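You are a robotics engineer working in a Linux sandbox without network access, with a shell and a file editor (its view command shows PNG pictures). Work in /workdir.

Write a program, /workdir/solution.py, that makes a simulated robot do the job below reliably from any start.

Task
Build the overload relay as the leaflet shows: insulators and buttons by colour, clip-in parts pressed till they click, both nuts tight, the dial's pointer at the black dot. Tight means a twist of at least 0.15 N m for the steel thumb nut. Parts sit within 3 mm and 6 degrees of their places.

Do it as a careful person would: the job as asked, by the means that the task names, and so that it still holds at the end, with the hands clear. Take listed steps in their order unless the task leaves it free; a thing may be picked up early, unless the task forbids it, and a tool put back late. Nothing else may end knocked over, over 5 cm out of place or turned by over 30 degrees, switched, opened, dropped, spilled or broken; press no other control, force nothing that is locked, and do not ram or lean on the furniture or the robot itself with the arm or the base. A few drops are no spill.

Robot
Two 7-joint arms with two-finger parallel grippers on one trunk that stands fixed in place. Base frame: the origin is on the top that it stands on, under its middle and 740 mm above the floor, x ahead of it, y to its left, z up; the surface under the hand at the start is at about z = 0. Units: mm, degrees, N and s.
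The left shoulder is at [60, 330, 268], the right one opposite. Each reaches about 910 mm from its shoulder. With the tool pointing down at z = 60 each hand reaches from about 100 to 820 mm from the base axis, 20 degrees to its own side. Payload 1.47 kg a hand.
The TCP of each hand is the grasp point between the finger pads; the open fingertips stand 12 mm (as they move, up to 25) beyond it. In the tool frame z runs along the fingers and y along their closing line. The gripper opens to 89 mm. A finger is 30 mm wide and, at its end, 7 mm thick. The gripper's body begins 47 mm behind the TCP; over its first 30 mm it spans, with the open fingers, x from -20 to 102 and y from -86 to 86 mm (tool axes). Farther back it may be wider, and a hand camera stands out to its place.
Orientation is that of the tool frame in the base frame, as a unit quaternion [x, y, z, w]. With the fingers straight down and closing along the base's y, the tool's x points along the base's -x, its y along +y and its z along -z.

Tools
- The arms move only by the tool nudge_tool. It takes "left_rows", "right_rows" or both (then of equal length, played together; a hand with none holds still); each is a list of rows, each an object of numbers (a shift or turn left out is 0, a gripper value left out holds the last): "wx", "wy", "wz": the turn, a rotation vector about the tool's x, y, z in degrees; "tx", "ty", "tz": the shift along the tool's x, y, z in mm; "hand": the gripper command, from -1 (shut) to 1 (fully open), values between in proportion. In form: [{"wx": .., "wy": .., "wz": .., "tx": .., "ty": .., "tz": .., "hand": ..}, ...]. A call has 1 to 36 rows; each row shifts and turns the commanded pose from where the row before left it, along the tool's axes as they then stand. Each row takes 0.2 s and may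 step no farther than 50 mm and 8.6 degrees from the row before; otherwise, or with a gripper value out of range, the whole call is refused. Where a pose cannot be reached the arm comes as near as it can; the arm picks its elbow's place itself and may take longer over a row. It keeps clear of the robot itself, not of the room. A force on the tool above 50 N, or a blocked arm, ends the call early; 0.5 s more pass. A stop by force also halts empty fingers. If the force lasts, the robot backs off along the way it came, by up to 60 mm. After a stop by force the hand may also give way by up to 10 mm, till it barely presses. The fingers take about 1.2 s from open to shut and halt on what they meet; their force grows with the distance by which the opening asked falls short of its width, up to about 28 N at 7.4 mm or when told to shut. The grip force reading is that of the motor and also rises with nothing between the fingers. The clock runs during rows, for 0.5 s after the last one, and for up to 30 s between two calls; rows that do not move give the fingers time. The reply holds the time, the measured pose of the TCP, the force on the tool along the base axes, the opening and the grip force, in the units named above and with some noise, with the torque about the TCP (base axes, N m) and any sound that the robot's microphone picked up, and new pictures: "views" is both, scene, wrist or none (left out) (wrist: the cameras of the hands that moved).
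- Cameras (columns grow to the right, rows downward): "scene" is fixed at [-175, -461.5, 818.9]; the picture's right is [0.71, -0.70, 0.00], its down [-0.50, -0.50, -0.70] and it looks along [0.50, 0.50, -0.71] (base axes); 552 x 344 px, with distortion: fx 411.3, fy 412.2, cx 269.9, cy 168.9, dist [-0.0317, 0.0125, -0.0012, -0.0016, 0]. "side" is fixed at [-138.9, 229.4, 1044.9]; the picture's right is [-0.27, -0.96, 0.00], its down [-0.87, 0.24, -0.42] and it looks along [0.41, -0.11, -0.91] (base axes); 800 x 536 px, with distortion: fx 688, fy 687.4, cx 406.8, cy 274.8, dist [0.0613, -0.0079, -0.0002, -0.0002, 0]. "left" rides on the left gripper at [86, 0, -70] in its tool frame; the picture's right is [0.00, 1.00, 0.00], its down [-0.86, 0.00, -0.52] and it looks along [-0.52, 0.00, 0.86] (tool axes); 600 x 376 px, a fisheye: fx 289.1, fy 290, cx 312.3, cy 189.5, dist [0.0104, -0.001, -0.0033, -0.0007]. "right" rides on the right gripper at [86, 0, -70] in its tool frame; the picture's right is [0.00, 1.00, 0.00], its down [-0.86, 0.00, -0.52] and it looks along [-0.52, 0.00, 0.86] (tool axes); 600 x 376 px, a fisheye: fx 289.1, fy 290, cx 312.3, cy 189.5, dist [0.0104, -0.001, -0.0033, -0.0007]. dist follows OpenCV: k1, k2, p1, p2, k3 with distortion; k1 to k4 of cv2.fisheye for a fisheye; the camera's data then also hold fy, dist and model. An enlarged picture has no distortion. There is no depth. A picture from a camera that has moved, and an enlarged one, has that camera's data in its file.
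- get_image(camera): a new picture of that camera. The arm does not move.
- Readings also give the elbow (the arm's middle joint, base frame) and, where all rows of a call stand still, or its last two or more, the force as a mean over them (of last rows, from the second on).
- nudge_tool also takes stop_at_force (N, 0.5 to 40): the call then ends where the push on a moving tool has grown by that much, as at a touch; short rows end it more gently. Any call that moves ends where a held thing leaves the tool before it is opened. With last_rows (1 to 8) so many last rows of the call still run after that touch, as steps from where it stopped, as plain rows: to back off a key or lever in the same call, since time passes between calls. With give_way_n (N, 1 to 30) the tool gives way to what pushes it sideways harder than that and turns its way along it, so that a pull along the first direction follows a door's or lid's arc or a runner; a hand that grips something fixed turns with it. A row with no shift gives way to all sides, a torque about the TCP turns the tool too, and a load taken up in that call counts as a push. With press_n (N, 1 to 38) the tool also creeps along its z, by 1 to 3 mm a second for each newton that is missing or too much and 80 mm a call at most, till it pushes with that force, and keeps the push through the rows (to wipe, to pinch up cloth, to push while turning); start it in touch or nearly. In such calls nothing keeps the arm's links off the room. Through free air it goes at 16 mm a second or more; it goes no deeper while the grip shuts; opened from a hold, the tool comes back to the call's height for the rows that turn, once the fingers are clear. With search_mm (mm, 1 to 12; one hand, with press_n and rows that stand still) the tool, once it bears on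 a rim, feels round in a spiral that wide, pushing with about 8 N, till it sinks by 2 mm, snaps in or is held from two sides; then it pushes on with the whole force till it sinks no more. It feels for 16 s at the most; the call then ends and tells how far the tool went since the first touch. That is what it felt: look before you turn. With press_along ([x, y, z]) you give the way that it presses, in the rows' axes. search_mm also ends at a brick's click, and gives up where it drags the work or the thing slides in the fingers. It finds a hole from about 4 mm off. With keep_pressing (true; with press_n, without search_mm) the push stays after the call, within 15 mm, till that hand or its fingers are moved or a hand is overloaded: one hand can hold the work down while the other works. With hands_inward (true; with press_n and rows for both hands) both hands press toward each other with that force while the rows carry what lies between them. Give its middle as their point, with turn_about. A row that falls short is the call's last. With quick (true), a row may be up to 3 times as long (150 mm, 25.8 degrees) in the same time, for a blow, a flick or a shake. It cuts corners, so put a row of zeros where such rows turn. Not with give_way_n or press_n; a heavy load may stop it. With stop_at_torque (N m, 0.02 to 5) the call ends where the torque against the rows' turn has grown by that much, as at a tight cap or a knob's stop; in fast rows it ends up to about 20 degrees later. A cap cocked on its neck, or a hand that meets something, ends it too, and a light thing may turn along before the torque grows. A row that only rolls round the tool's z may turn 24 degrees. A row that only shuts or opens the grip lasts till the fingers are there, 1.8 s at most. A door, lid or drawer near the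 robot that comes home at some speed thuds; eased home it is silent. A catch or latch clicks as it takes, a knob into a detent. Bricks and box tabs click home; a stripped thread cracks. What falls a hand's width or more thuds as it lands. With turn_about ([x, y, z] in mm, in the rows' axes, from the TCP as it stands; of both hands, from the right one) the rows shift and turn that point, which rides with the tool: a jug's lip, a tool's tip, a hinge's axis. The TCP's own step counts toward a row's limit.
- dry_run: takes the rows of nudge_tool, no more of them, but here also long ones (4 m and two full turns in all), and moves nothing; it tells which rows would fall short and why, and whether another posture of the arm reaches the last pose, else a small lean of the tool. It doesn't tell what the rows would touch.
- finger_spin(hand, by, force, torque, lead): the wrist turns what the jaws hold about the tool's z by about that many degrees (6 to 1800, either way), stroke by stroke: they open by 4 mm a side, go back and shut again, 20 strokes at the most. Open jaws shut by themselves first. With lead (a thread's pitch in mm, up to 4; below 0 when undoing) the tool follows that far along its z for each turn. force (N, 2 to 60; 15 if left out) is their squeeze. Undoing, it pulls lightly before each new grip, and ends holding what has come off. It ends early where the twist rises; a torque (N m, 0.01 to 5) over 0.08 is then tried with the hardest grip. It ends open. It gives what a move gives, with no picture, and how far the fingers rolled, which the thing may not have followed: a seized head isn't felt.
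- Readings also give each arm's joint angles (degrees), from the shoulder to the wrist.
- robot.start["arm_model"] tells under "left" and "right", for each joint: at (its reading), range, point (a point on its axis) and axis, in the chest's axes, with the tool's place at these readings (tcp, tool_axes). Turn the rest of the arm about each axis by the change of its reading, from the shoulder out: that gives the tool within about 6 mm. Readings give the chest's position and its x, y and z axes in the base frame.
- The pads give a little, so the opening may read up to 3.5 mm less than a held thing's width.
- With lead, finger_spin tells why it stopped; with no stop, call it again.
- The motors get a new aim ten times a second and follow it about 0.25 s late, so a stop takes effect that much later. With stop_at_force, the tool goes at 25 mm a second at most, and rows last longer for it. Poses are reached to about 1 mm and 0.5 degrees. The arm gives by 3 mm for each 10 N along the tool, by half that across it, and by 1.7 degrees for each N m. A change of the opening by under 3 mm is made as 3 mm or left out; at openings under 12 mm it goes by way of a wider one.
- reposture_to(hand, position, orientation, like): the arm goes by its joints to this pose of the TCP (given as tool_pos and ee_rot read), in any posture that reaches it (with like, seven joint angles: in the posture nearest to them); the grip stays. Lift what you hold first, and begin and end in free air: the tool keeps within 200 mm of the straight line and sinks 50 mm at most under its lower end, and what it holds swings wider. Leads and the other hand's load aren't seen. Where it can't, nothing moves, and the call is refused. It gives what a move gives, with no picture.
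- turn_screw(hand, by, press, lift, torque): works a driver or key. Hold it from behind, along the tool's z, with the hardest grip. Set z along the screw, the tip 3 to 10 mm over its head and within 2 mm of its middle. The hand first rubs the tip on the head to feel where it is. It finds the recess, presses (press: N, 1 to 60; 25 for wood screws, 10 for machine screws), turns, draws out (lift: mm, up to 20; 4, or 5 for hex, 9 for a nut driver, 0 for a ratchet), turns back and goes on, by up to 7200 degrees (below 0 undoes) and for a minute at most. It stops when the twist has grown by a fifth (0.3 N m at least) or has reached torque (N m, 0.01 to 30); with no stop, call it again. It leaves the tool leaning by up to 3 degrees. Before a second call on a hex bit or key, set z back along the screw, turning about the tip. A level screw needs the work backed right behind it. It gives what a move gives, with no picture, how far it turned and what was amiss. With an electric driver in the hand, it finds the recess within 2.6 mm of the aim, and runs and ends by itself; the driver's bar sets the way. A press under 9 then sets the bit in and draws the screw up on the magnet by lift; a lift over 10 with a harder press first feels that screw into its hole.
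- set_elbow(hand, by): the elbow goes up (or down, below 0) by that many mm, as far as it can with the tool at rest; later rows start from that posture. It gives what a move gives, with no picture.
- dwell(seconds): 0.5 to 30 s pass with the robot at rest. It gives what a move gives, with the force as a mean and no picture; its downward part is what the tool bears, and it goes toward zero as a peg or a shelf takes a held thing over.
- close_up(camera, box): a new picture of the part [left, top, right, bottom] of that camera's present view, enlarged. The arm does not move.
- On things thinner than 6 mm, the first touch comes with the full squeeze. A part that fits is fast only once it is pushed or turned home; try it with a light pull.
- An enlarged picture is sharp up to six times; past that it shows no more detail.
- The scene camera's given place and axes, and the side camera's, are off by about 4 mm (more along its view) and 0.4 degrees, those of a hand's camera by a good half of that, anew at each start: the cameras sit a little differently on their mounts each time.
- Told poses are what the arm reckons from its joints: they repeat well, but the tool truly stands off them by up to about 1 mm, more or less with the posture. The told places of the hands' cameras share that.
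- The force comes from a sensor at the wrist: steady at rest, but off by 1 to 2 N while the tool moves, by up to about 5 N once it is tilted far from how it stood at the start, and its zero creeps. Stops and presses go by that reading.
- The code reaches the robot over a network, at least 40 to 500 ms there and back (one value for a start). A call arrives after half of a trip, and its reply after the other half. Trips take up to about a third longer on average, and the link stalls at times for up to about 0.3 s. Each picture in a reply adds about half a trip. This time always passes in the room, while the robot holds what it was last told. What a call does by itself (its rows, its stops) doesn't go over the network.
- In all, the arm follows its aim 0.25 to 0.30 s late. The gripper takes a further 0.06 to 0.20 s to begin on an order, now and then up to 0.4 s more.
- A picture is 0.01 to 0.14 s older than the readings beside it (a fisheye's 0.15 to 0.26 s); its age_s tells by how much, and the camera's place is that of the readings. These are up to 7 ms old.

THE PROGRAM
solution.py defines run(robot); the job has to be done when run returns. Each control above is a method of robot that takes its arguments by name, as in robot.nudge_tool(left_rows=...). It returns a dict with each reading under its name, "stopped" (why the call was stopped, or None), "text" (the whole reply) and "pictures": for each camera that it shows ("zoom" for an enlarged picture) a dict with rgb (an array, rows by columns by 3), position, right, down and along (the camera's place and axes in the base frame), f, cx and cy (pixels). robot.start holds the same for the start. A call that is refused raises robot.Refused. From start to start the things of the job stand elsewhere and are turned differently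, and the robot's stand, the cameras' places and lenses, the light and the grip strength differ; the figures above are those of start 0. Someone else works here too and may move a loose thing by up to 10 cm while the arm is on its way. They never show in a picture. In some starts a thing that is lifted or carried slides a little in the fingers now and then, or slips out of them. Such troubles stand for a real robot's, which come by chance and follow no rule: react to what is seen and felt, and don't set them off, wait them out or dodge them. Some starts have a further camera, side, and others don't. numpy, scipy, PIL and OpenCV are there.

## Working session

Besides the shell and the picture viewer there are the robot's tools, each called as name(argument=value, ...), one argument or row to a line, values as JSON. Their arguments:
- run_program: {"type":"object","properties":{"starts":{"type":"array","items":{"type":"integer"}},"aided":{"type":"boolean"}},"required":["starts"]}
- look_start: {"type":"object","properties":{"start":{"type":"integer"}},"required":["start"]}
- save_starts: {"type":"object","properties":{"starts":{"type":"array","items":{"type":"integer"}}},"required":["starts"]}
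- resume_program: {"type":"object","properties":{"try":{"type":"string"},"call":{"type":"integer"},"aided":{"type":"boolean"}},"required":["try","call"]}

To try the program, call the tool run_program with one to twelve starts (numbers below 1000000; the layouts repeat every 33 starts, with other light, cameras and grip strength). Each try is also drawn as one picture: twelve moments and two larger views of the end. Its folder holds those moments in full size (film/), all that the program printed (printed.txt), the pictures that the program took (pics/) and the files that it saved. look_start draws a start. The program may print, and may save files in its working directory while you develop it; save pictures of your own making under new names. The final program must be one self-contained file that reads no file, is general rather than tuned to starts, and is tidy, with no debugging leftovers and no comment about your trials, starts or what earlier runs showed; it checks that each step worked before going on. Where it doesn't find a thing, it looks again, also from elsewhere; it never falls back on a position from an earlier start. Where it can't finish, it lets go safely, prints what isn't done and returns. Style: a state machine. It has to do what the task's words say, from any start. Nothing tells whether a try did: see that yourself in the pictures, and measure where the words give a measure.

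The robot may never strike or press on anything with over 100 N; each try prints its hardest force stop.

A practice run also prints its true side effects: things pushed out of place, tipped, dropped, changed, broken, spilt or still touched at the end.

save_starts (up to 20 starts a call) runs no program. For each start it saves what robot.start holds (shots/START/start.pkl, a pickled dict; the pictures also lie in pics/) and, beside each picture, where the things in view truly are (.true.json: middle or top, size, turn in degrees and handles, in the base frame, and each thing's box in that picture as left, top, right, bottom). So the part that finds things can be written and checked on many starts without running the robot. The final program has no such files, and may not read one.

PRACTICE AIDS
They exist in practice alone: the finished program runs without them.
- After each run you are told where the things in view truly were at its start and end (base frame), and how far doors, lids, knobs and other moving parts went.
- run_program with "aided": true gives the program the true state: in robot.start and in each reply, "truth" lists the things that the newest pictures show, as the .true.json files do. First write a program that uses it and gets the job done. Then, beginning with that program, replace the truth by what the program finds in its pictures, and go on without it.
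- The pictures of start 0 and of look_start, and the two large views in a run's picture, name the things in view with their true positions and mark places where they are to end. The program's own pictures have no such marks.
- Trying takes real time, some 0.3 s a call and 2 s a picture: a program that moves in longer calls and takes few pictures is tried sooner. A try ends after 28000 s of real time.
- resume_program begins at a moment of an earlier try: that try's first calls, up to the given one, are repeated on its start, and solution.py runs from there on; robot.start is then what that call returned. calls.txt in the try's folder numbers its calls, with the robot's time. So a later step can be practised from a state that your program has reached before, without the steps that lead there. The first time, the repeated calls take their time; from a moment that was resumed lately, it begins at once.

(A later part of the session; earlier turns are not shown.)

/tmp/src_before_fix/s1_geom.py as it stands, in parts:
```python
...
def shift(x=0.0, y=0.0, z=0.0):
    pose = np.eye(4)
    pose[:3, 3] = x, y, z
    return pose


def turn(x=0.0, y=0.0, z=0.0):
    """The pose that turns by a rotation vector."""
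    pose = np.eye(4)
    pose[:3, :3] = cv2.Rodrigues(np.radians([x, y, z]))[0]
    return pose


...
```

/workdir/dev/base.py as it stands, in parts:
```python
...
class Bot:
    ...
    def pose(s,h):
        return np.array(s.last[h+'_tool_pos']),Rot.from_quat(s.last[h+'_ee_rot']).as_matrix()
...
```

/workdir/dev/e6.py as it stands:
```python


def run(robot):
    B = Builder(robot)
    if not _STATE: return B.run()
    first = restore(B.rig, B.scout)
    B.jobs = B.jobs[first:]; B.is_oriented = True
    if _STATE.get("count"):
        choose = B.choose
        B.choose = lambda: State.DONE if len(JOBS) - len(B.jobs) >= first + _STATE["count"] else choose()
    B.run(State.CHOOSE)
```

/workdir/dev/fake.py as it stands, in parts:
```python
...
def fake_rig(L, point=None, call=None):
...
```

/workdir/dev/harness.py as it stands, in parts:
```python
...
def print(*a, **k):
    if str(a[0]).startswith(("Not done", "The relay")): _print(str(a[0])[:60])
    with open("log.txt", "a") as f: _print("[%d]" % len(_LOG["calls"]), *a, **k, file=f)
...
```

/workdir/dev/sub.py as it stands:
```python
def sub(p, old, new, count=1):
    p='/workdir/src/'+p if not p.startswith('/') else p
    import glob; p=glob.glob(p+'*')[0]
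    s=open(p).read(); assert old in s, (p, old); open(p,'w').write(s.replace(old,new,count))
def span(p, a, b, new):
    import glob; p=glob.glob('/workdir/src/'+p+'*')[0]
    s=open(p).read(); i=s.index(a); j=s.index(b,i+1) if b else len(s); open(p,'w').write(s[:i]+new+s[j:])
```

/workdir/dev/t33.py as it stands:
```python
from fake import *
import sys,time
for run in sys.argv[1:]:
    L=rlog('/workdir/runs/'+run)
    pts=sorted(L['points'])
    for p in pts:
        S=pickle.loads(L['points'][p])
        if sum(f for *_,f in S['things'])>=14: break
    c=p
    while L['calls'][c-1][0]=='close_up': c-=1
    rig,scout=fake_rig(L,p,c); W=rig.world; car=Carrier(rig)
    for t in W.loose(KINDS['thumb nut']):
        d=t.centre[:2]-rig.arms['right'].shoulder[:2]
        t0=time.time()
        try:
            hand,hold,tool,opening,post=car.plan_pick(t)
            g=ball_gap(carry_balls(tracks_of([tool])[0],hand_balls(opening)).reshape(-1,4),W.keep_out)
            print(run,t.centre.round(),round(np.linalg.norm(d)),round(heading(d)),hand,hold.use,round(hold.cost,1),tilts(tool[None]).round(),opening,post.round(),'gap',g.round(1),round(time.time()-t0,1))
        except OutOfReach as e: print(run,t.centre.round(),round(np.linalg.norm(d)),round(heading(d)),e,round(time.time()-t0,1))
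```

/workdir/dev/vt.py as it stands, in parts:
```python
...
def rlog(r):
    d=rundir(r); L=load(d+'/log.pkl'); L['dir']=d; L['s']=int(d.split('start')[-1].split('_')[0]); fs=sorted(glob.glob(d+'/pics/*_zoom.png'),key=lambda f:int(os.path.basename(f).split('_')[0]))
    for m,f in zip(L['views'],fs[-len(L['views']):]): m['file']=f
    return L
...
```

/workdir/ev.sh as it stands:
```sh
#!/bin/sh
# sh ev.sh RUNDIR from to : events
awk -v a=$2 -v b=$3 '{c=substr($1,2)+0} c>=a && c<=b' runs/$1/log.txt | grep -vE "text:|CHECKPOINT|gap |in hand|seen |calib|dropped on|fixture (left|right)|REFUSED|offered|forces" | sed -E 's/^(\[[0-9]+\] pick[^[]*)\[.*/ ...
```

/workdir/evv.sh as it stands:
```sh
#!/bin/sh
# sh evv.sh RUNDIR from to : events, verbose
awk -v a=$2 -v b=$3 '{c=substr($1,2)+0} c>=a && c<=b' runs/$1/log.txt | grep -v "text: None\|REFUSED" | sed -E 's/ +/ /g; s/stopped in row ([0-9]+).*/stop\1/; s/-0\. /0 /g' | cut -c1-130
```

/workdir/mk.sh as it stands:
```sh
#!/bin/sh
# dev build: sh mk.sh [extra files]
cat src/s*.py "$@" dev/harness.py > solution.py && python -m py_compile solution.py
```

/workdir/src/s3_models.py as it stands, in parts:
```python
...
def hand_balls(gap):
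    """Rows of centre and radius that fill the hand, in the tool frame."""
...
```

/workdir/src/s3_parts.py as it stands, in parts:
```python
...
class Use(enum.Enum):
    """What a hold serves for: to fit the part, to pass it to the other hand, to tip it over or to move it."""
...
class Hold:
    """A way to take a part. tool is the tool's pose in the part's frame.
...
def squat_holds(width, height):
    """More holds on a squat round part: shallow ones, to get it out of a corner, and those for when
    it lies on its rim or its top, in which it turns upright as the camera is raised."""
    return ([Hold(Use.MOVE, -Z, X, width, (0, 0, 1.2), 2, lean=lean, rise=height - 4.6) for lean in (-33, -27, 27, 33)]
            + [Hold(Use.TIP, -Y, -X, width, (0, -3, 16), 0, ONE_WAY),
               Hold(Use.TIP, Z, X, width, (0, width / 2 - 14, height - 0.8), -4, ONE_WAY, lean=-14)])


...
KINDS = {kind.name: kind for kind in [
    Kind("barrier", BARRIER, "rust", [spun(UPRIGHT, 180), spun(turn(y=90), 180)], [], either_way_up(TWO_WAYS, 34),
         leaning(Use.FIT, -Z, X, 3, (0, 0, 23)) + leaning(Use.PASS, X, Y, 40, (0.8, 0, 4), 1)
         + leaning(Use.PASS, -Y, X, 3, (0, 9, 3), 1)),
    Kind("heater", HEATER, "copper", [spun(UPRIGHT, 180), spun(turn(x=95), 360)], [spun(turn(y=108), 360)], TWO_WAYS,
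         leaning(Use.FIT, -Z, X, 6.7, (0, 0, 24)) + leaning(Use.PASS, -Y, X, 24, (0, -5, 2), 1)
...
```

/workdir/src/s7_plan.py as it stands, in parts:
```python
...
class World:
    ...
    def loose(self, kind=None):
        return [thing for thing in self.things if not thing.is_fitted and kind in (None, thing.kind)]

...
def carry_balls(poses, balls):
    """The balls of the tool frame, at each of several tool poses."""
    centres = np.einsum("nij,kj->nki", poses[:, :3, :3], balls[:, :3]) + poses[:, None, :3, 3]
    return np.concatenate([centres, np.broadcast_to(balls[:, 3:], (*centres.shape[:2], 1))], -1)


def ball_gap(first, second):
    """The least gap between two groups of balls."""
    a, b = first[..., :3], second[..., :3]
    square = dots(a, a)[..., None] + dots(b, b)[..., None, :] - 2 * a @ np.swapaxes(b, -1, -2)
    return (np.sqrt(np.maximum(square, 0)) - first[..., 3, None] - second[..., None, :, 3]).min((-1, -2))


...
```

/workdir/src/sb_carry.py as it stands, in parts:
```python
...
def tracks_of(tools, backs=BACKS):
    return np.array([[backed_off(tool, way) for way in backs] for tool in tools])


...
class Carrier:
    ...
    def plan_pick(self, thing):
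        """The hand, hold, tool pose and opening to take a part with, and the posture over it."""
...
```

```bash
cd /workdir && PYTHONPATH=dev python - <<'EOF'
from sub import *
sub('s3_p','''    return ([Hold(Use.MOVE, -Z, X, width, (0, 0, 1.2), 2, lean=lean, rise=height - 4.6) for lean in (-33, -27, 27, 33)]
''','''    return ([Hold(Use.MOVE, -Z, turn(z=yaw)[:3, 0], width, (0, 0, 1.2), 2, lean=lean, rise=height - 4.6)
             for lean in (21, 27, 33) for yaw in (0, 5, 10)]
''')
EOF
cd dev; python t33.py 041_start171 032_start105; python - <<'EOF'
from fake import *
import time
L=rlog('/workdir/runs/041_start171')
for dz in (-3,-2,-1,1,3,6):
    rig,scout=fake_rig(L,969,965); W=rig.world; W.bench=shift(z=dz)@W.bench
    t=W.loose(KINDS['thumb nut'])[0]; t.pose=shift(z=dz)@t.pose@turn(z=dz*7)
    try:
        hand,hold,tool,opening,post=Carrier(rig).plan_pick(t)
        print(W.bench[2,3].round(1),hand,hold.cost,opening,post.round(),ball_gap(carry_balls(tracks_of([tool])[0],hand_balls(opening)).reshape(-1,4),W.keep_out).round(1))
    except OutOfReach as e: print(W.bench[2,3],e)
EOF
```

```text
041_start171 [  52. -255.    0.] 76 96 left Use.MOVE 11.0 [27.] 35.3 [ 90.  28.   8. 102. 158. -24.  29.] gap 6.5 4.0
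041_start171 [ 351. -341.    0.] 291 -2 right Use.FIT 0.0 [0.] 35.3 [ -2. -21.  -0. 163.  -0.  38.  -2.] gap 152.2 0.3
032_start105 [ 351. -341.    1.] 291 -2 right Use.FIT 0.0 [1.] 35.3 [ -2. -22.  -0. 163.  -1.  38.  12.] gap 151.2 0.3
032_start105 [  53. -255.    1.] 76 96 left Use.MOVE 11.0 [27.] 35.3 [ 90.  28.   8. 102. 158. -24.  30.] gap 5.6 4.4
-9.0 left 11.0 35.3 [ 89.  29.   9. 103. 159. -24.  28.] 8.2
-8.0 left 11.0 35.3 [  67.   18.   18.  133.  -43.    5. -143.] 8.3
-7.0 left 11.0 35.3 [  82.   16.    5.  134.  -29.    3. -150.] 7.7
-5.0 left 11.0 35.3 [  83.   16.    5.  135.  -25.    3. -156.] 7.2
-3.0 left 11.0 35.3 [  67.   17.   19.  133.  -40.    5. -145.] 6.6
-0.0 left 11.0 35.3 [  82.   15.    6.  135.  -24.    4. -156.] 4.9
```

```bash
cd /workdir && grep -h "text: " runs/041_*/log.txt | grep -v "None None" | cut -c1-170; sh evv.sh 041_start180 762 774;  sh evv.sh 041_start161 326 345; sh ev.sh 041_start132 360 440; sh ev.sh 041_start104 360 470
```

```text
[387]    text: stopped (right hand): the held thing left the tool; the commanded pose is now the measured one thud
[643]    text: stopped (left hand): the held thing left the tool; the commanded pose is now the measured one thud
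[394]    text: stopped (right hand): the held thing left the tool; the commanded pose is now the measured one thud
[1194]    text: stopped in row 3 (right hand): the force on the tool changed by as much as was asked; the commanded pose now lies on the row's line, as far along as the t
[762]    text: stopped (right hand): the held thing left the tool; the commanded pose is now the measured one None
[109]    text: stopped in row 5 (left hand): the held thing left the tool; the commanded pose is now the measured one None
[483]    text: stopped in row 6 (right hand): the held thing left the tool; the commanded pose is now the measured one None
[488]    text: stopped in row 6 (left hand): the held thing left the tool; the commanded pose is now the measured one None
[800]    text: stopped in row 5 (right hand): the held thing left the tool; the commanded pose is now the measured one None
[767] seen 0.89 [0.89 0.99 0.96] [0.78 0.1 ]
[770] seen 0.9 [0.9 0.99 0.98] [0.44 0.03]
[772] gap 0.0 26
[773] PICK: the fingers did not close on the cover
[332] seen 1.0 [1. 0.93 1. ] [1.06 0.37]
[335] seen 1.0 [1. 1. 1.] [0.11 0.29]
[337] gap 0.0 20
[338] PICK: the fingers did not close on the trip bar
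[376] seated 1 0.99 [-0.06 -0.51 0.27] [-0.3 -0. -0.3]
[376] pick contact block right MOVE 55.45 11.2 62.45 
[394] SET_DOWN: the right arm was stopped on its way
[402] found contact block [163.4 194.3 9.3] [ 0. 1. -0.] 0.93
[412] studied contact block [163.5 194.7 9.2] [-0. 1. 0.] 0.9 0.0 -0.1
[412] pick contact block right PASS 72 1.0 86 
[430] pass [ 75. -34. 8. 161. 155. -7. 10.] [ 87. -53. 0. 161. 157. -27. -84.] [161. -9. 185.]
[371] seated 1 0.99 [0.44 0.46 0.38] [0.5 0.1 0. ]
[371] pick contact block right PASS 72 5.0 86 
[387] REGRIP: the right arm was stopped on its way
[395] found contact block [249.8 289. 11.3] [ 0. 1. -0.] 0.98
[409] studied contact block [249.5 289.1 11.4] [0. 1. 0.] 0.95 0.1 0.1
[409] pick contact block right PASS 72 1.0 86 
[427] pass [ 75. -35. 8. 161. 155. -7. 10.] [ 87. -54. 0. 161. 157. -27. -84.] [161. -9. 185.]
```

```bash
cd /workdir; sh mk.sh dev/e6.py
```

```text
(no output)
```

run_program(
  starts=[204,133,139,141,142,144,145,146,148,149,151,152],
)

```text
start 204: the program ran to its end; ended at 1893 s after 1239 calls; force stops 0; side effects: none; picture: runs/042_start204/film.png
truly, at the start (base frame, mm): red insulator middle [30.0, -205.0, 7.0], turned 47.0 degrees; yellow insulator middle [92.0, -224.0, 7.0], turned 7.0 degrees; blue insulator middle [211.0, -274.0, 1.0], turned 83.0 degrees; red phase barrier middle [359.0, 251.0, 20.0], turned -85.0 degrees; red phase barrier middle [363.0, 207.0, 20.0], turned -85.0 degrees; white trip bar middle [162.0, 157.0, -1.0], turned -83.0 degrees; grey relay cover middle [403.0, -230.0, 14.0], turned -118.0 degrees; bimetal heater middle [395.0, -53.0, 4.0], turned -177.0 degrees; copper pin middle [279.0, -221.0, 30.0], turned -85.0 degrees; bimetal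 heater middle [218.0, 195.0, 4.0], turned -127.0 degrees; copper pin middle [283.0, -265.0, 30.0], turned -85.0 degrees; bimetal heater middle [341.0, 80.0, 4.0], turned 111.0 degrees; copper pin middle [287.0, -308.0, 30.0], turned -85.0 degrees; grey contact block middle [457.0, 169.0, 7.0], turned 177.0 degrees; steel thumb nut middle [52.0, -255.0, 1.0], turned -22.0 degrees; steel thumb nut middle [350.0, -341.0, 1.0], turned -165.0 degrees
truly, at the end (base frame, mm): red insulator middle [258.0, -31.0, 42.0], turned -84.0 degrees; yellow insulator middle [261.0, -71.0, 42.0], turned 2.0 degrees; blue insulator middle [264.0, -110.0, 42.0], turned -122.0 degrees; red phase barrier middle [296.0, -48.0, 27.0], turned -85.0 degrees; red phase barrier middle [299.0, -88.0, 27.0], turned 95.0 degrees; white trip bar middle [297.0, -69.0, 49.0], turned 95.0 degrees; grey relay cover middle [316.0, -66.0, 50.0], turned -86.0 degrees; bimetal heater middle [294.0, -28.0, 32.0], turned -86.0 degrees; copper pin middle [258.0, -31.0, 37.0], turned -99.0 degrees; bimetal heater middle [298.0, -68.0, 32.0], turned -85.0 degrees; copper pin middle [261.0, -71.0, 37.0], turned -70.0 degrees; bimetal heater middle [301.0, -108.0, 32.0], turned 95.0 degrees; copper pin middle [264.0, -111.0, 37.0], turned -85.0 degrees; grey contact block middle [338.0, -66.0, 39.0], turned -85.0 degrees; steel thumb nut middle [342.0, -119.0, 66.0], turned 5.0 degrees; steel thumb nut middle [333.0, -10.0, 66.0], turned -15.0 degrees
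The relay is built.

start 133: the program ran to its end; ended at 1671 s after 1117 calls; force stops 0; side effects: none; picture: runs/042_start133/film.png
truly, at the start (base frame, mm): red insulator middle [120.0, -226.0, 8.0], turned 72.0 degrees; yellow insulator middle [194.0, -323.0, 8.0], turned -121.0 degrees; blue insulator middle [121.0, -154.0, 8.0], turned -161.0 degrees; red phase barrier middle [379.0, 242.0, 21.0], turned -88.0 degrees; red phase barrier middle [380.0, 198.0, 21.0], turned -88.0 degrees; white trip bar middle [435.0, 89.0, 0.0], turned -56.0 degrees; grey relay cover middle [485.0, -419.0, 16.0], turned -115.0 degrees; bimetal heater middle [166.0, 66.0, 5.0], turned 113.0 degrees; copper pin middle [275.0, -225.0, 31.0], turned -88.0 degrees; bimetal heater middle [410.0, -140.0, 5.0], turned -77.0 degrees; copper pin middle [277.0, -269.0, 31.0], turned -88.0 degrees; bimetal heater middle [121.0, -109.0, 5.0], turned -56.0 degrees; copper pin middle [278.0, -313.0, 31.0], turned -88.0 degrees; grey contact block middle [501.0, 297.0, 8.0], turned 28.0 degrees; steel thumb nut middle [191.0, -475.0, 3.0], turned -131.0 degrees; steel thumb nut middle [365.0, -354.0, 3.0], turned -53.0 degrees
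truly, at the end (base frame, mm): red insulator middle [263.0, -34.0, 44.0], turned -72.0 degrees; yellow insulator middle [265.0, -74.0, 44.0], turned 166.0 degrees; blue insulator middle [267.0, -114.0, 44.0], turned -158.0 degrees; red phase barrier middle [301.0, -53.0, 28.0], turned 92.0 degrees; red phase barrier middle [303.0, -93.0, 28.0], turned 92.0 degrees; white trip bar middle [302.0, -73.0, 51.0], turned 92.0 degrees; grey relay cover middle [320.0, -72.0, 52.0], turned -88.0 degrees; bimetal heater middle [302.0, -73.0, 34.0], turned -88.0 degrees; copper pin middle [264.0, -34.0, 39.0], turned -177.0 degrees; bimetal heater middle [300.0, -33.0, 34.0], turned -88.0 degrees; copper pin middle [265.0, -74.0, 39.0], turned -177.0 degrees; bimetal heater middle [303.0, -113.0, 34.0], turned 92.0 degrees; copper pin middle [267.0, -114.0, 39.0], turned -88.0 degrees; grey contact block middle [342.0, -73.0, 41.0], turned -88.0 degrees; steel thumb nut middle [344.0, -126.0, 68.0], turned 174.0 degrees; steel thumb nut middle [340.0, -16.0, 68.0], turned 10.0 degrees
The relay is built.

start 139: the program ran to its end; ended at 2176 s after 1097 calls; force stops 0; side effects: none; picture: runs/042_start139/film.png
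truly, at the start (base frame, mm): red insulator middle [350.0, -242.0, 5.0], turned 154.0 degrees; yellow insulator middle [116.0, -170.0, 5.0], turned -152.0 degrees; blue insulator middle [193.0, -145.0, 5.0], turned 117.0 degrees; red phase barrier middle [416.0, 323.0, 18.0], turned -91.0 degrees; red phase barrier middle [415.0, 279.0, 18.0], turned -91.0 degrees; white trip bar middle [465.0, -69.0, -3.0], turned -113.0 degrees; grey relay cover middle [509.0, -282.0, 12.0], turned -39.0 degrees; bimetal heater middle [228.0, 45.0, 2.0], turned 26.0 degrees; copper pin middle [287.0, -138.0, 28.0], turned -91.0 degrees; bimetal heater middle [310.0, 303.0, 2.0], turned -17.0 degrees; copper pin middle [286.0, -182.0, 28.0], turned -91.0 degrees; bimetal heater middle [502.0, 210.0, 2.0], turned 22.0 degrees; copper pin middle [286.0, -226.0, 28.0], turned -91.0 degrees; grey contact block middle [334.0, 183.0, 5.0], turned 26.0 degrees; steel thumb nut middle [264.0, -352.0, -1.0], turned 123.0 degrees; steel thumb nut middle [173.0, -326.0, -1.0], turned -137.0 degrees
truly, at the end (base frame, mm): red insulator middle [286.0, 54.0, 40.0], turned -114.0 degrees; yellow insulator middle [285.0, 14.0, 40.0], turned 179.0 degrees; blue insulator middle [285.0, -26.0, 40.0], turned 42.0 degrees; red phase barrier middle [322.0, 33.0, 25.0], turned 89.0 degrees; red phase barrier middle [321.0, -7.0, 25.0], turned 89.0 degrees; white trip bar middle [322.0, 12.0, 47.0], turned 89.0 degrees; grey relay cover middle [340.0, 13.0, 48.0], turned -92.0 degrees; bimetal heater middle [321.0, -27.0, 30.0], turned -91.0 degrees; copper pin middle [286.0, 54.0, 35.0], turned -2.0 degrees; bimetal heater middle [322.0, 13.0, 30.0], turned 89.0 degrees; copper pin middle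 [285.0, 14.0, 35.0], turned -2.0 degrees; bimetal heater middle [322.0, 53.0, 30.0], turned -91.0 degrees; copper pin middle [284.0, -26.0, 35.0], turned 103.0 degrees; grey contact block middle [362.0, 10.0, 37.0], turned -91.0 degrees; steel thumb nut middle [363.0, 67.0, 64.0], turned -99.0 degrees; steel thumb nut middle [361.0, -43.0, 64.0], turned -87.0 degrees
The relay is built.

start 141: the program ran to its end; ended at 1616 s after 1075 calls; force stops 0; side effects: none; picture: runs/042_start141/film.png
truly, at the start (base frame, mm): red insulator middle [438.0, -31.0, 7.0], turned 72.0 degrees; yellow insulator middle [383.0, -190.0, 7.0], turned 121.0 degrees; blue insulator middle [272.0, -54.0, 1.0], turned 13.0 degrees; red phase barrier middle [386.0, 377.0, 20.0], turned -86.0 degrees; red phase barrier middle [389.0, 333.0, 20.0], turned -86.0 degrees; white trip bar middle [191.0, 173.0, -1.0], turned -133.0 degrees; grey relay cover middle [143.0, 9.0, 14.0], turned 13.0 degrees; bimetal heater middle [203.0, 292.0, 4.0], turned 173.0 degrees; copper pin middle [301.0, -94.0, 30.0], turned -86.0 degrees; bimetal heater middle [467.0, 31.0, 4.0], turned -100.0 degrees; copper pin middle [304.0, -138.0, 30.0], turned -86.0 degrees; bimetal heater middle [372.0, 216.0, 4.0], turned 106.0 degrees; copper pin middle [308.0, -182.0, 30.0], turned -86.0 degrees; grey contact block middle [296.0, 444.0, 7.0], turned -118.0 degrees; steel thumb nut middle [192.0, -96.0, 1.0], turned -142.0 degrees; steel thumb nut middle [270.0, -307.0, 1.0], turned -166.0 degrees
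truly, at the end (base frame, mm): red insulator middle [281.0, 97.0, 42.0], turned 178.0 degrees; yellow insulator middle [284.0, 57.0, 42.0], turned 83.0 degrees; blue insulator middle [288.0, 17.0, 42.0], turned -118.0 degrees; red phase barrier middle [319.0, 79.0, 27.0], turned 94.0 degrees; red phase barrier middle [323.0, 39.0, 27.0], turned -86.0 degrees; white trip bar middle [321.0, 60.0, 49.0], turned -86.0 degrees; grey relay cover middle [339.0, 60.0, 50.0], turned -85.0 degrees; bimetal heater middle [318.0, 99.0, 32.0], turned 94.0 degrees; copper pin middle [281.0, 97.0, 37.0], turned 100.0 degrees; bimetal heater middle [321.0, 59.0, 32.0], turned -86.0 degrees; copper pin middle [284.0, 57.0, 37.0], turned 95.0 degrees; bimetal heater middle [324.0, 19.0, 32.0], turned 94.0 degrees; copper pin middle [287.0, 17.0, 37.0], turned -177.0 degrees; grey contact block middle [361.0, 60.0, 39.0], turned -86.0 degrees; steel thumb nut middle [357.0, 117.0, 66.0], turned 106.0 degrees; steel thumb nut middle [365.0, 7.0, 66.0], turned -23.0 degrees
The relay is built.

start 142: the program ran to its end; ended at 3783 s after 1777 calls; force stops 0; side effects: none; picture: runs/042_start142/film.png
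truly, at the start (base frame, mm): red insulator middle [363.0, -64.0, 9.0], turned -124.0 degrees; yellow insulator middle [348.0, -99.0, 9.0], turned -60.0 degrees; blue insulator middle [225.0, 44.0, 3.0], turned 4.0 degrees; red phase barrier middle [355.0, 482.0, 22.0], turned -86.0 degrees; red phase barrier middle [359.0, 438.0, 22.0], turned -86.0 degrees; white trip bar middle [145.0, 235.0, 1.0], turned -51.0 degrees; grey relay cover middle [444.0, -15.0, 17.0], turned 107.0 degrees; bimetal heater middle [335.0, 356.0, 6.0], turned -53.0 degrees; copper pin middle [272.0, 11.0, 32.0], turned -86.0 degrees; bimetal heater middle [163.0, 121.0, 6.0], turned -54.0 degrees; copper pin middle [275.0, -33.0, 32.0], turned -86.0 degrees; bimetal heater middle [56.0, 173.0, 6.0], turned 44.0 degrees; copper pin middle [278.0, -77.0, 32.0], turned -86.0 degrees; grey contact block middle [144.0, 459.0, 9.0], turned -138.0 degrees; steel thumb nut middle [427.0, -155.0, 3.0], turned -172.0 degrees; steel thumb nut middle [380.0, -252.0, 3.0], turned 146.0 degrees
truly, at the end (base frame, mm): red insulator middle [252.0, 202.0, 44.0], turned 169.0 degrees; yellow insulator middle [255.0, 162.0, 44.0], turned -26.0 degrees; blue insulator middle [258.0, 122.0, 44.0], turned -55.0 degrees; red phase barrier middle [290.0, 184.0, 29.0], turned -86.0 degrees; red phase barrier middle [293.0, 144.0, 29.0], turned 94.0 degrees; white trip bar middle [291.0, 165.0, 51.0], turned 94.0 degrees; grey relay cover middle [363.0, 87.0, 46.0], turned -35.0 degrees; bimetal heater middle [291.0, 164.0, 34.0], turned -86.0 degrees; copper pin middle [252.0, 202.0, 39.0], turned -113.0 degrees; bimetal heater middle [288.0, 204.0, 34.0], turned -86.0 degrees; copper pin middle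 [255.0, 162.0, 39.0], turned -173.0 degrees; bimetal heater middle [294.0, 124.0, 34.0], turned 94.0 degrees; copper pin middle [258.0, 122.0, 39.0], turned -114.0 degrees; grey contact block middle [332.0, 165.0, 42.0], turned -86.0 degrees; steel thumb nut middle [427.0, -155.0, 3.0], turned -172.0 degrees; steel thumb nut middle [380.0, -252.0, 3.0], turned 146.0 degrees
Not done: cover, thumb nut, thumb nut, red button, blue butt

start 144: the program ran to its end; ended at 2107 s after 1301 calls; force stops 0; side effects: none; picture: runs/042_start144/film.png
truly, at the start (base frame, mm): red insulator middle [236.0, -72.0, 19.0], turned 155.0 degrees; yellow insulator middle [264.0, -157.0, 5.0], turned 4.0 degrees; blue insulator middle [256.0, 32.0, 21.0], turned -112.0 degrees; red phase barrier middle [426.0, 421.0, 24.0], turned -95.0 degrees; red phase barrier middle [423.0, 377.0, 24.0], turned -95.0 degrees; white trip bar middle [534.0, 479.0, 3.0], turned -66.0 degrees; grey relay cover middle [358.0, -105.0, 19.0], turned 76.0 degrees; bimetal heater middle [321.0, 226.0, 8.0], turned -53.0 degrees; copper pin middle [268.0, -30.0, 34.0], turned -95.0 degrees; bimetal heater middle [150.0, 98.0, 8.0], turned 96.0 degrees; copper pin middle [264.0, -74.0, 34.0], turned -95.0 degrees; bimetal heater middle [173.0, 184.0, 8.0], turned 178.0 degrees; copper pin middle [261.0, -118.0, 34.0], turned -95.0 degrees; grey contact block middle [49.0, 201.0, 11.0], turned 62.0 degrees; steel thumb nut middle [207.0, -229.0, 5.0], turned 52.0 degrees; steel thumb nut middle [171.0, -282.0, 5.0], turned 110.0 degrees
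truly, at the end (base frame, mm): red insulator middle [279.0, 161.0, 46.0], turned 69.0 degrees; yellow insulator middle [276.0, 121.0, 46.0], turned -44.0 degrees; blue insulator middle [272.0, 81.0, 46.0], turned -8.0 degrees; red phase barrier middle [314.0, 138.0, 31.0], turned 86.0 degrees; red phase barrier middle [310.0, 98.0, 31.0], turned -95.0 degrees; white trip bar middle [312.0, 118.0, 53.0], turned -94.0 degrees; grey relay cover middle [331.0, 116.0, 55.0], turned -95.0 degrees; bimetal heater middle [315.0, 158.0, 36.0], turned 85.0 degrees; copper pin middle [279.0, 161.0, 41.0], turned 160.0 degrees; bimetal heater middle [308.0, 78.0, 36.0], turned -95.0 degrees; copper pin middle [275.0, 121.0, 41.0], turned 160.0 degrees; bimetal heater middle [312.0, 118.0, 36.0], turned -95.0 degrees; copper pin middle [272.0, 82.0, 41.0], turned 10.0 degrees; grey contact block middle [352.0, 113.0, 44.0], turned -95.0 degrees; steel thumb nut middle [347.0, 60.0, 70.0], turned -120.0 degrees; steel thumb nut middle [357.0, 169.0, 70.0], turned 2.0 degrees
The relay is built.

start 145: the program ran to its end; ended at 1823 s after 1108 calls; force stops 0; side effects: none; picture: runs/042_start145/film.png
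truly, at the start (base frame, mm): red insulator middle [410.0, 74.0, 10.0], turned -146.0 degrees; yellow insulator middle [254.0, -142.0, 18.0], turned 43.0 degrees; blue insulator middle [317.0, -35.0, 10.0], turned -125.0 degrees; red phase barrier middle [366.0, 439.0, 23.0], turned -86.0 degrees; red phase barrier middle [369.0, 395.0, 23.0], turned -86.0 degrees; white trip bar middle [72.0, 190.0, 2.0], turned -159.0 degrees; grey relay cover middle [394.0, -66.0, 18.0], turned -88.0 degrees; bimetal heater middle [424.0, 393.0, 7.0], turned -123.0 degrees; copper pin middle [282.0, -32.0, 33.0], turned -86.0 degrees; bimetal heater middle [315.0, 328.0, 7.0], turned 89.0 degrees; copper pin middle [285.0, -76.0, 33.0], turned -86.0 degrees; bimetal heater middle [190.0, 379.0, 7.0], turned -96.0 degrees; copper pin middle [289.0, -120.0, 33.0], turned -86.0 degrees; grey contact block middle [121.0, 100.0, 10.0], turned 156.0 degrees; steel thumb nut middle [91.0, -177.0, 4.0], turned -70.0 degrees; steel thumb nut middle [285.0, -252.0, 4.0], turned 4.0 degrees
truly, at the end (base frame, mm): red insulator middle [262.0, 157.0, 45.0], turned 10.0 degrees; yellow insulator middle [265.0, 117.0, 45.0], turned -86.0 degrees; blue insulator middle [269.0, 78.0, 45.0], turned 61.0 degrees; red phase barrier middle [301.0, 140.0, 30.0], turned 94.0 degrees; red phase barrier middle [304.0, 100.0, 30.0], turned -86.0 degrees; white trip bar middle [302.0, 121.0, 52.0], turned 95.0 degrees; grey relay cover middle [320.0, 121.0, 54.0], turned -86.0 degrees; bimetal heater middle [299.0, 160.0, 35.0], turned 94.0 degrees; copper pin middle [263.0, 157.0, 40.0], turned 80.0 degrees; bimetal heater middle [302.0, 120.0, 35.0], turned -86.0 degrees; copper pin middle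 [266.0, 117.0, 40.0], turned 80.0 degrees; bimetal heater middle [305.0, 80.0, 35.0], turned 94.0 degrees; copper pin middle [269.0, 78.0, 40.0], turned -116.0 degrees; grey contact block middle [343.0, 121.0, 43.0], turned -86.0 degrees; steel thumb nut middle [338.0, 178.0, 69.0], turned -131.0 degrees; steel thumb nut middle [347.0, 69.0, 69.0], turned 161.0 degrees
The relay is built.

start 146: the program ran to its end; ended at 1860 s after 1152 calls; force stops 0; side effects: none; picture: runs/042_start146/film.png
truly, at the start (base frame, mm): red insulator middle [191.0, -45.0, 6.0], turned 87.0 degrees; yellow insulator middle [206.0, -78.0, 20.0], turned 28.0 degrees; blue insulator middle [125.0, 121.0, 12.0], turned 10.0 degrees; red phase barrier middle [438.0, 468.0, 25.0], turned -96.0 degrees; red phase barrier middle [434.0, 424.0, 25.0], turned -96.0 degrees; white trip bar middle [572.0, 421.0, 4.0], turned -35.0 degrees; grey relay cover middle [411.0, -80.0, 19.0], turned 98.0 degrees; bimetal heater middle [414.0, 44.0, 9.0], turned -89.0 degrees; copper pin middle [271.0, 19.0, 35.0], turned -96.0 degrees; bimetal heater middle [374.0, 321.0, 9.0], turned 172.0 degrees; copper pin middle [267.0, -24.0, 35.0], turned -96.0 degrees; bimetal heater middle [617.0, 348.0, 9.0], turned 98.0 degrees; copper pin middle [262.0, -68.0, 35.0], turned -96.0 degrees; grey contact block middle [251.0, 405.0, 12.0], turned 129.0 degrees; steel thumb nut middle [241.0, -184.0, 6.0], turned -34.0 degrees; steel thumb nut middle [74.0, -100.0, 6.0], turned -147.0 degrees
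truly, at the end (base frame, mm): red insulator middle [285.0, 211.0, 47.0], turned 28.0 degrees; yellow insulator middle [281.0, 171.0, 47.0], turned 53.0 degrees; blue insulator middle [277.0, 131.0, 47.0], turned -118.0 degrees; red phase barrier middle [320.0, 187.0, 32.0], turned -96.0 degrees; red phase barrier middle [316.0, 147.0, 32.0], turned -96.0 degrees; white trip bar middle [318.0, 166.0, 54.0], turned -96.0 degrees; grey relay cover middle [336.0, 165.0, 55.0], turned -96.0 degrees; bimetal heater middle [318.0, 167.0, 37.0], turned 84.0 degrees; copper pin middle [285.0, 210.0, 42.0], turned 145.0 degrees; bimetal heater middle [314.0, 127.0, 37.0], turned 84.0 degrees; copper pin middle [281.0, 171.0, 42.0], turned -124.0 degrees; bimetal heater middle [322.0, 207.0, 37.0], turned 84.0 degrees; copper pin middle [277.0, 131.0, 42.0], turned -66.0 degrees; grey contact block middle [358.0, 161.0, 44.0], turned -96.0 degrees; steel thumb nut middle [352.0, 108.0, 71.0], turned 135.0 degrees; steel thumb nut middle [364.0, 217.0, 71.0], turned -119.0 degrees
The relay is built.

start 148: the program ran to its end; ended at 1805 s after 1098 calls; force stops 0; side effects: none; picture: runs/042_start148/film.png
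truly, at the start (base frame, mm): red insulator middle [163.0, -266.0, 12.0], turned 7.0 degrees; yellow insulator middle [234.0, -406.0, 12.0], turned 19.0 degrees; blue insulator middle [199.0, -101.0, 12.0], turned 52.0 degrees; red phase barrier middle [422.0, 199.0, 25.0], turned -95.0 degrees; red phase barrier middle [418.0, 155.0, 25.0], turned -95.0 degrees; white trip bar middle [120.0, -86.0, 4.0], turned 121.0 degrees; grey relay cover middle [470.0, -403.0, 19.0], turned -130.0 degrees; bimetal heater middle [129.0, 144.0, 9.0], turned 22.0 degrees; copper pin middle [265.0, -253.0, 35.0], turned -95.0 degrees; bimetal heater middle [219.0, -27.0, 9.0], turned 68.0 degrees; copper pin middle [261.0, -296.0, 35.0], turned -95.0 degrees; bimetal heater middle [271.0, 67.0, 9.0], turned -8.0 degrees; copper pin middle [258.0, -340.0, 35.0], turned -95.0 degrees; grey contact block middle [449.0, -52.0, 12.0], turned -84.0 degrees; steel thumb nut middle [305.0, -367.0, 6.0], turned -101.0 degrees; steel thumb nut middle [318.0, -323.0, 6.0], turned -102.0 degrees
truly, at the end (base frame, mm): red insulator middle [275.0, -62.0, 47.0], turned -116.0 degrees; yellow insulator middle [272.0, -101.0, 47.0], turned 163.0 degrees; blue insulator middle [269.0, -141.0, 47.0], turned -127.0 degrees; red phase barrier middle [310.0, -85.0, 32.0], turned 85.0 degrees; red phase barrier middle [307.0, -124.0, 32.0], turned 85.0 degrees; white trip bar middle [309.0, -105.0, 54.0], turned -95.0 degrees; grey relay cover middle [326.0, -105.0, 55.0], turned -95.0 degrees; bimetal heater middle [312.0, -65.0, 37.0], turned 85.0 degrees; copper pin middle [276.0, -62.0, 42.0], turned -62.0 degrees; bimetal heater middle [309.0, -105.0, 37.0], turned -95.0 degrees; copper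 pin middle [272.0, -101.0, 42.0], turned -67.0 degrees; bimetal heater middle [305.0, -144.0, 37.0], turned 85.0 degrees; copper pin middle [269.0, -141.0, 42.0], turned 70.0 degrees; grey contact block middle [349.0, -110.0, 44.0], turned -95.0 degrees; steel thumb nut middle [354.0, -53.0, 71.0], turned -158.0 degrees; steel thumb nut middle [344.0, -163.0, 71.0], turned 154.0 degrees
The relay is built.

start 149: the program ran to its end; ended at 1731 s after 1140 calls; force stops 0; side effects: none; picture: runs/042_start149/film.png
truly, at the start (base frame, mm): red insulator middle [146.0, -249.0, 10.0], turned -81.0 degrees; yellow insulator middle [289.0, -291.0, 18.0], turned -130.0 degrees; blue insulator middle [170.0, -130.0, 10.0], turned 92.0 degrees; red phase barrier middle [373.0, 295.0, 23.0], turned -84.0 degrees; red phase barrier middle [378.0, 251.0, 23.0], turned -84.0 degrees; white trip bar middle [313.0, 418.0, 2.0], turned 0.0 degrees; grey relay cover middle [449.0, -261.0, 18.0], turned 169.0 degrees; bimetal heater middle [234.0, 343.0, 7.0], turned 25.0 degrees; copper pin middle [306.0, -179.0, 33.0], turned -84.0 degrees; bimetal heater middle [360.0, 121.0, 7.0], turned -99.0 degrees; copper pin middle [311.0, -223.0, 33.0], turned -84.0 degrees; bimetal heater middle [187.0, -55.0, 7.0], turned -20.0 degrees; copper pin middle [316.0, -266.0, 33.0], turned -84.0 degrees; grey contact block middle [183.0, 45.0, 10.0], turned 168.0 degrees; steel thumb nut middle [272.0, -367.0, 4.0], turned -9.0 degrees; steel thumb nut middle [366.0, -382.0, 4.0], turned 83.0 degrees
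truly, at the end (base frame, mm): red insulator middle [279.0, 10.0, 45.0], turned -12.0 degrees; yellow insulator middle [283.0, -29.0, 45.0], turned 134.0 degrees; blue insulator middle [288.0, -69.0, 45.0], turned 9.0 degrees; red phase barrier middle [318.0, -6.0, 30.0], turned -84.0 degrees; red phase barrier middle [322.0, -45.0, 30.0], turned 96.0 degrees; white trip bar middle [320.0, -26.0, 52.0], turned -83.0 degrees; grey relay cover middle [339.0, -22.0, 53.0], turned -84.0 degrees; bimetal heater middle [315.0, 15.0, 35.0], turned -84.0 degrees; copper pin middle [279.0, 11.0, 40.0], turned 20.0 degrees; bimetal heater middle [320.0, -25.0, 35.0], turned 96.0 degrees; copper pin middle [284.0, -29.0, 40.0], turned -10.0 degrees; bimetal heater middle [324.0, -65.0, 35.0], turned -84.0 degrees; copper pin middle [288.0, -69.0, 40.0], turned 20.0 degrees; grey contact block middle [360.0, -23.0, 43.0], turned -84.0 degrees; steel thumb nut middle [366.0, -75.0, 69.0], turned -94.0 degrees; steel thumb nut middle [354.0, 34.0, 69.0], turned 16.0 degrees
The relay is built.

start 151: the program ran to its end; ended at 1910 s after 1049 calls; force stops 0; side effects: none; picture: runs/042_start151/film.png
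truly, at the start (base frame, mm): red insulator middle [252.0, -167.0, 18.0], turned -102.0 degrees; yellow insulator middle [131.0, -126.0, 10.0], turned -178.0 degrees; blue insulator middle [212.0, -69.0, 10.0], turned -108.0 degrees; red phase barrier middle [396.0, 311.0, 23.0], turned -89.0 degrees; red phase barrier middle [397.0, 267.0, 23.0], turned -89.0 degrees; white trip bar middle [462.0, -35.0, 2.0], turned -94.0 degrees; grey relay cover middle [422.0, -211.0, 17.0], turned -119.0 degrees; bimetal heater middle [201.0, 132.0, 7.0], turned -33.0 degrees; copper pin middle [284.0, -154.0, 33.0], turned -89.0 degrees; bimetal heater middle [153.0, 75.0, 7.0], turned 84.0 degrees; copper pin middle [285.0, -198.0, 33.0], turned -89.0 degrees; bimetal heater middle [180.0, 19.0, 7.0], turned 155.0 degrees; copper pin middle [286.0, -242.0, 33.0], turned -89.0 degrees; grey contact block middle [313.0, 194.0, 10.0], turned -15.0 degrees; steel thumb nut middle [249.0, -325.0, 4.0], turned 121.0 degrees; steel thumb nut middle [308.0, -340.0, 4.0], turned 56.0 degrees
truly, at the end (base frame, mm): red insulator middle [276.0, 37.0, 45.0], turned 82.0 degrees; yellow insulator middle [277.0, -3.0, 45.0], turned -54.0 degrees; blue insulator middle [277.0, -43.0, 45.0], turned 44.0 degrees; red phase barrier middle [313.0, 17.0, 30.0], turned -89.0 degrees; red phase barrier middle [314.0, -23.0, 30.0], turned 91.0 degrees; white trip bar middle [314.0, -3.0, 52.0], turned 91.0 degrees; grey relay cover middle [332.0, -2.0, 53.0], turned -89.0 degrees; bimetal heater middle [313.0, 38.0, 35.0], turned 91.0 degrees; copper pin middle [276.0, 37.0, 40.0], turned 15.0 degrees; bimetal heater middle [313.0, -2.0, 35.0], turned -89.0 degrees; copper pin middle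 [277.0, -3.0, 40.0], turned 90.0 degrees; bimetal heater middle [314.0, -42.0, 35.0], turned -89.0 degrees; copper pin middle [277.0, -43.0, 40.0], turned 91.0 degrees; grey contact block middle [354.0, -4.0, 42.0], turned -89.0 degrees; steel thumb nut middle [353.0, 53.0, 69.0], turned -100.0 degrees; steel thumb nut middle [355.0, -57.0, 69.0], turned 139.0 degrees
The relay is built.

start 152: the program ran to its end; ended at 1707 s after 1149 calls; force stops 0; side effects: none; picture: runs/042_start152/film.png
truly, at the start (base frame, mm): red insulator middle [71.0, -158.0, 5.0], turned 73.0 degrees; yellow insulator middle [35.0, -201.0, 5.0], turned -75.0 degrees; blue insulator middle [211.0, -123.0, -1.0], turned 160.0 degrees; red phase barrier middle [349.0, 274.0, 18.0], turned -84.0 degrees; red phase barrier middle [354.0, 230.0, 18.0], turned -84.0 degrees; white trip bar middle [159.0, -156.0, -3.0], turned -168.0 degrees; grey relay cover middle [378.0, -234.0, 12.0], turned -98.0 degrees; bimetal heater middle [123.0, -50.0, 2.0], turned 151.0 degrees; copper pin middle [277.0, -199.0, 28.0], turned -84.0 degrees; bimetal heater middle [103.0, 72.0, 2.0], turned -95.0 degrees; copper pin middle [281.0, -243.0, 28.0], turned -84.0 degrees; bimetal heater middle [71.0, 244.0, 2.0], turned -142.0 degrees; copper pin middle [286.0, -286.0, 28.0], turned -84.0 degrees; grey contact block middle [255.0, 131.0, 5.0], turned 19.0 degrees; steel thumb nut middle [308.0, -412.0, -1.0], turned -81.0 degrees; steel thumb nut middle [164.0, -459.0, -1.0], turned 19.0 degrees
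truly, at the end (base frame, mm): red insulator middle [252.0, -10.0, 40.0], turned 168.0 degrees; yellow insulator middle [257.0, -50.0, 40.0], turned 113.0 degrees; blue insulator middle [261.0, -89.0, 40.0], turned 163.0 degrees; red phase barrier middle [291.0, -26.0, 25.0], turned -84.0 degrees; red phase barrier middle [295.0, -66.0, 25.0], turned -84.0 degrees; white trip bar middle [293.0, -47.0, 47.0], turned 96.0 degrees; grey relay cover middle [311.0, -43.0, 48.0], turned -84.0 degrees; bimetal heater middle [297.0, -85.0, 30.0], turned 96.0 degrees; copper pin middle [252.0, -10.0, 35.0], turned 5.0 degrees; bimetal heater middle [293.0, -46.0, 30.0], turned -84.0 degrees; copper pin middle [257.0, -49.0, 35.0], turned 20.0 degrees; bimetal heater middle [289.0, -6.0, 30.0], turned 96.0 degrees; copper pin middle [261.0, -89.0, 35.0], turned 51.0 degrees; grey contact block middle [333.0, -43.0, 37.0], turned -84.0 degrees; steel thumb nut middle [339.0, -96.0, 64.0], turned 155.0 degrees; steel thumb nut middle [328.0, 13.0, 64.0], turned -120.0 degrees
The relay is built.
```

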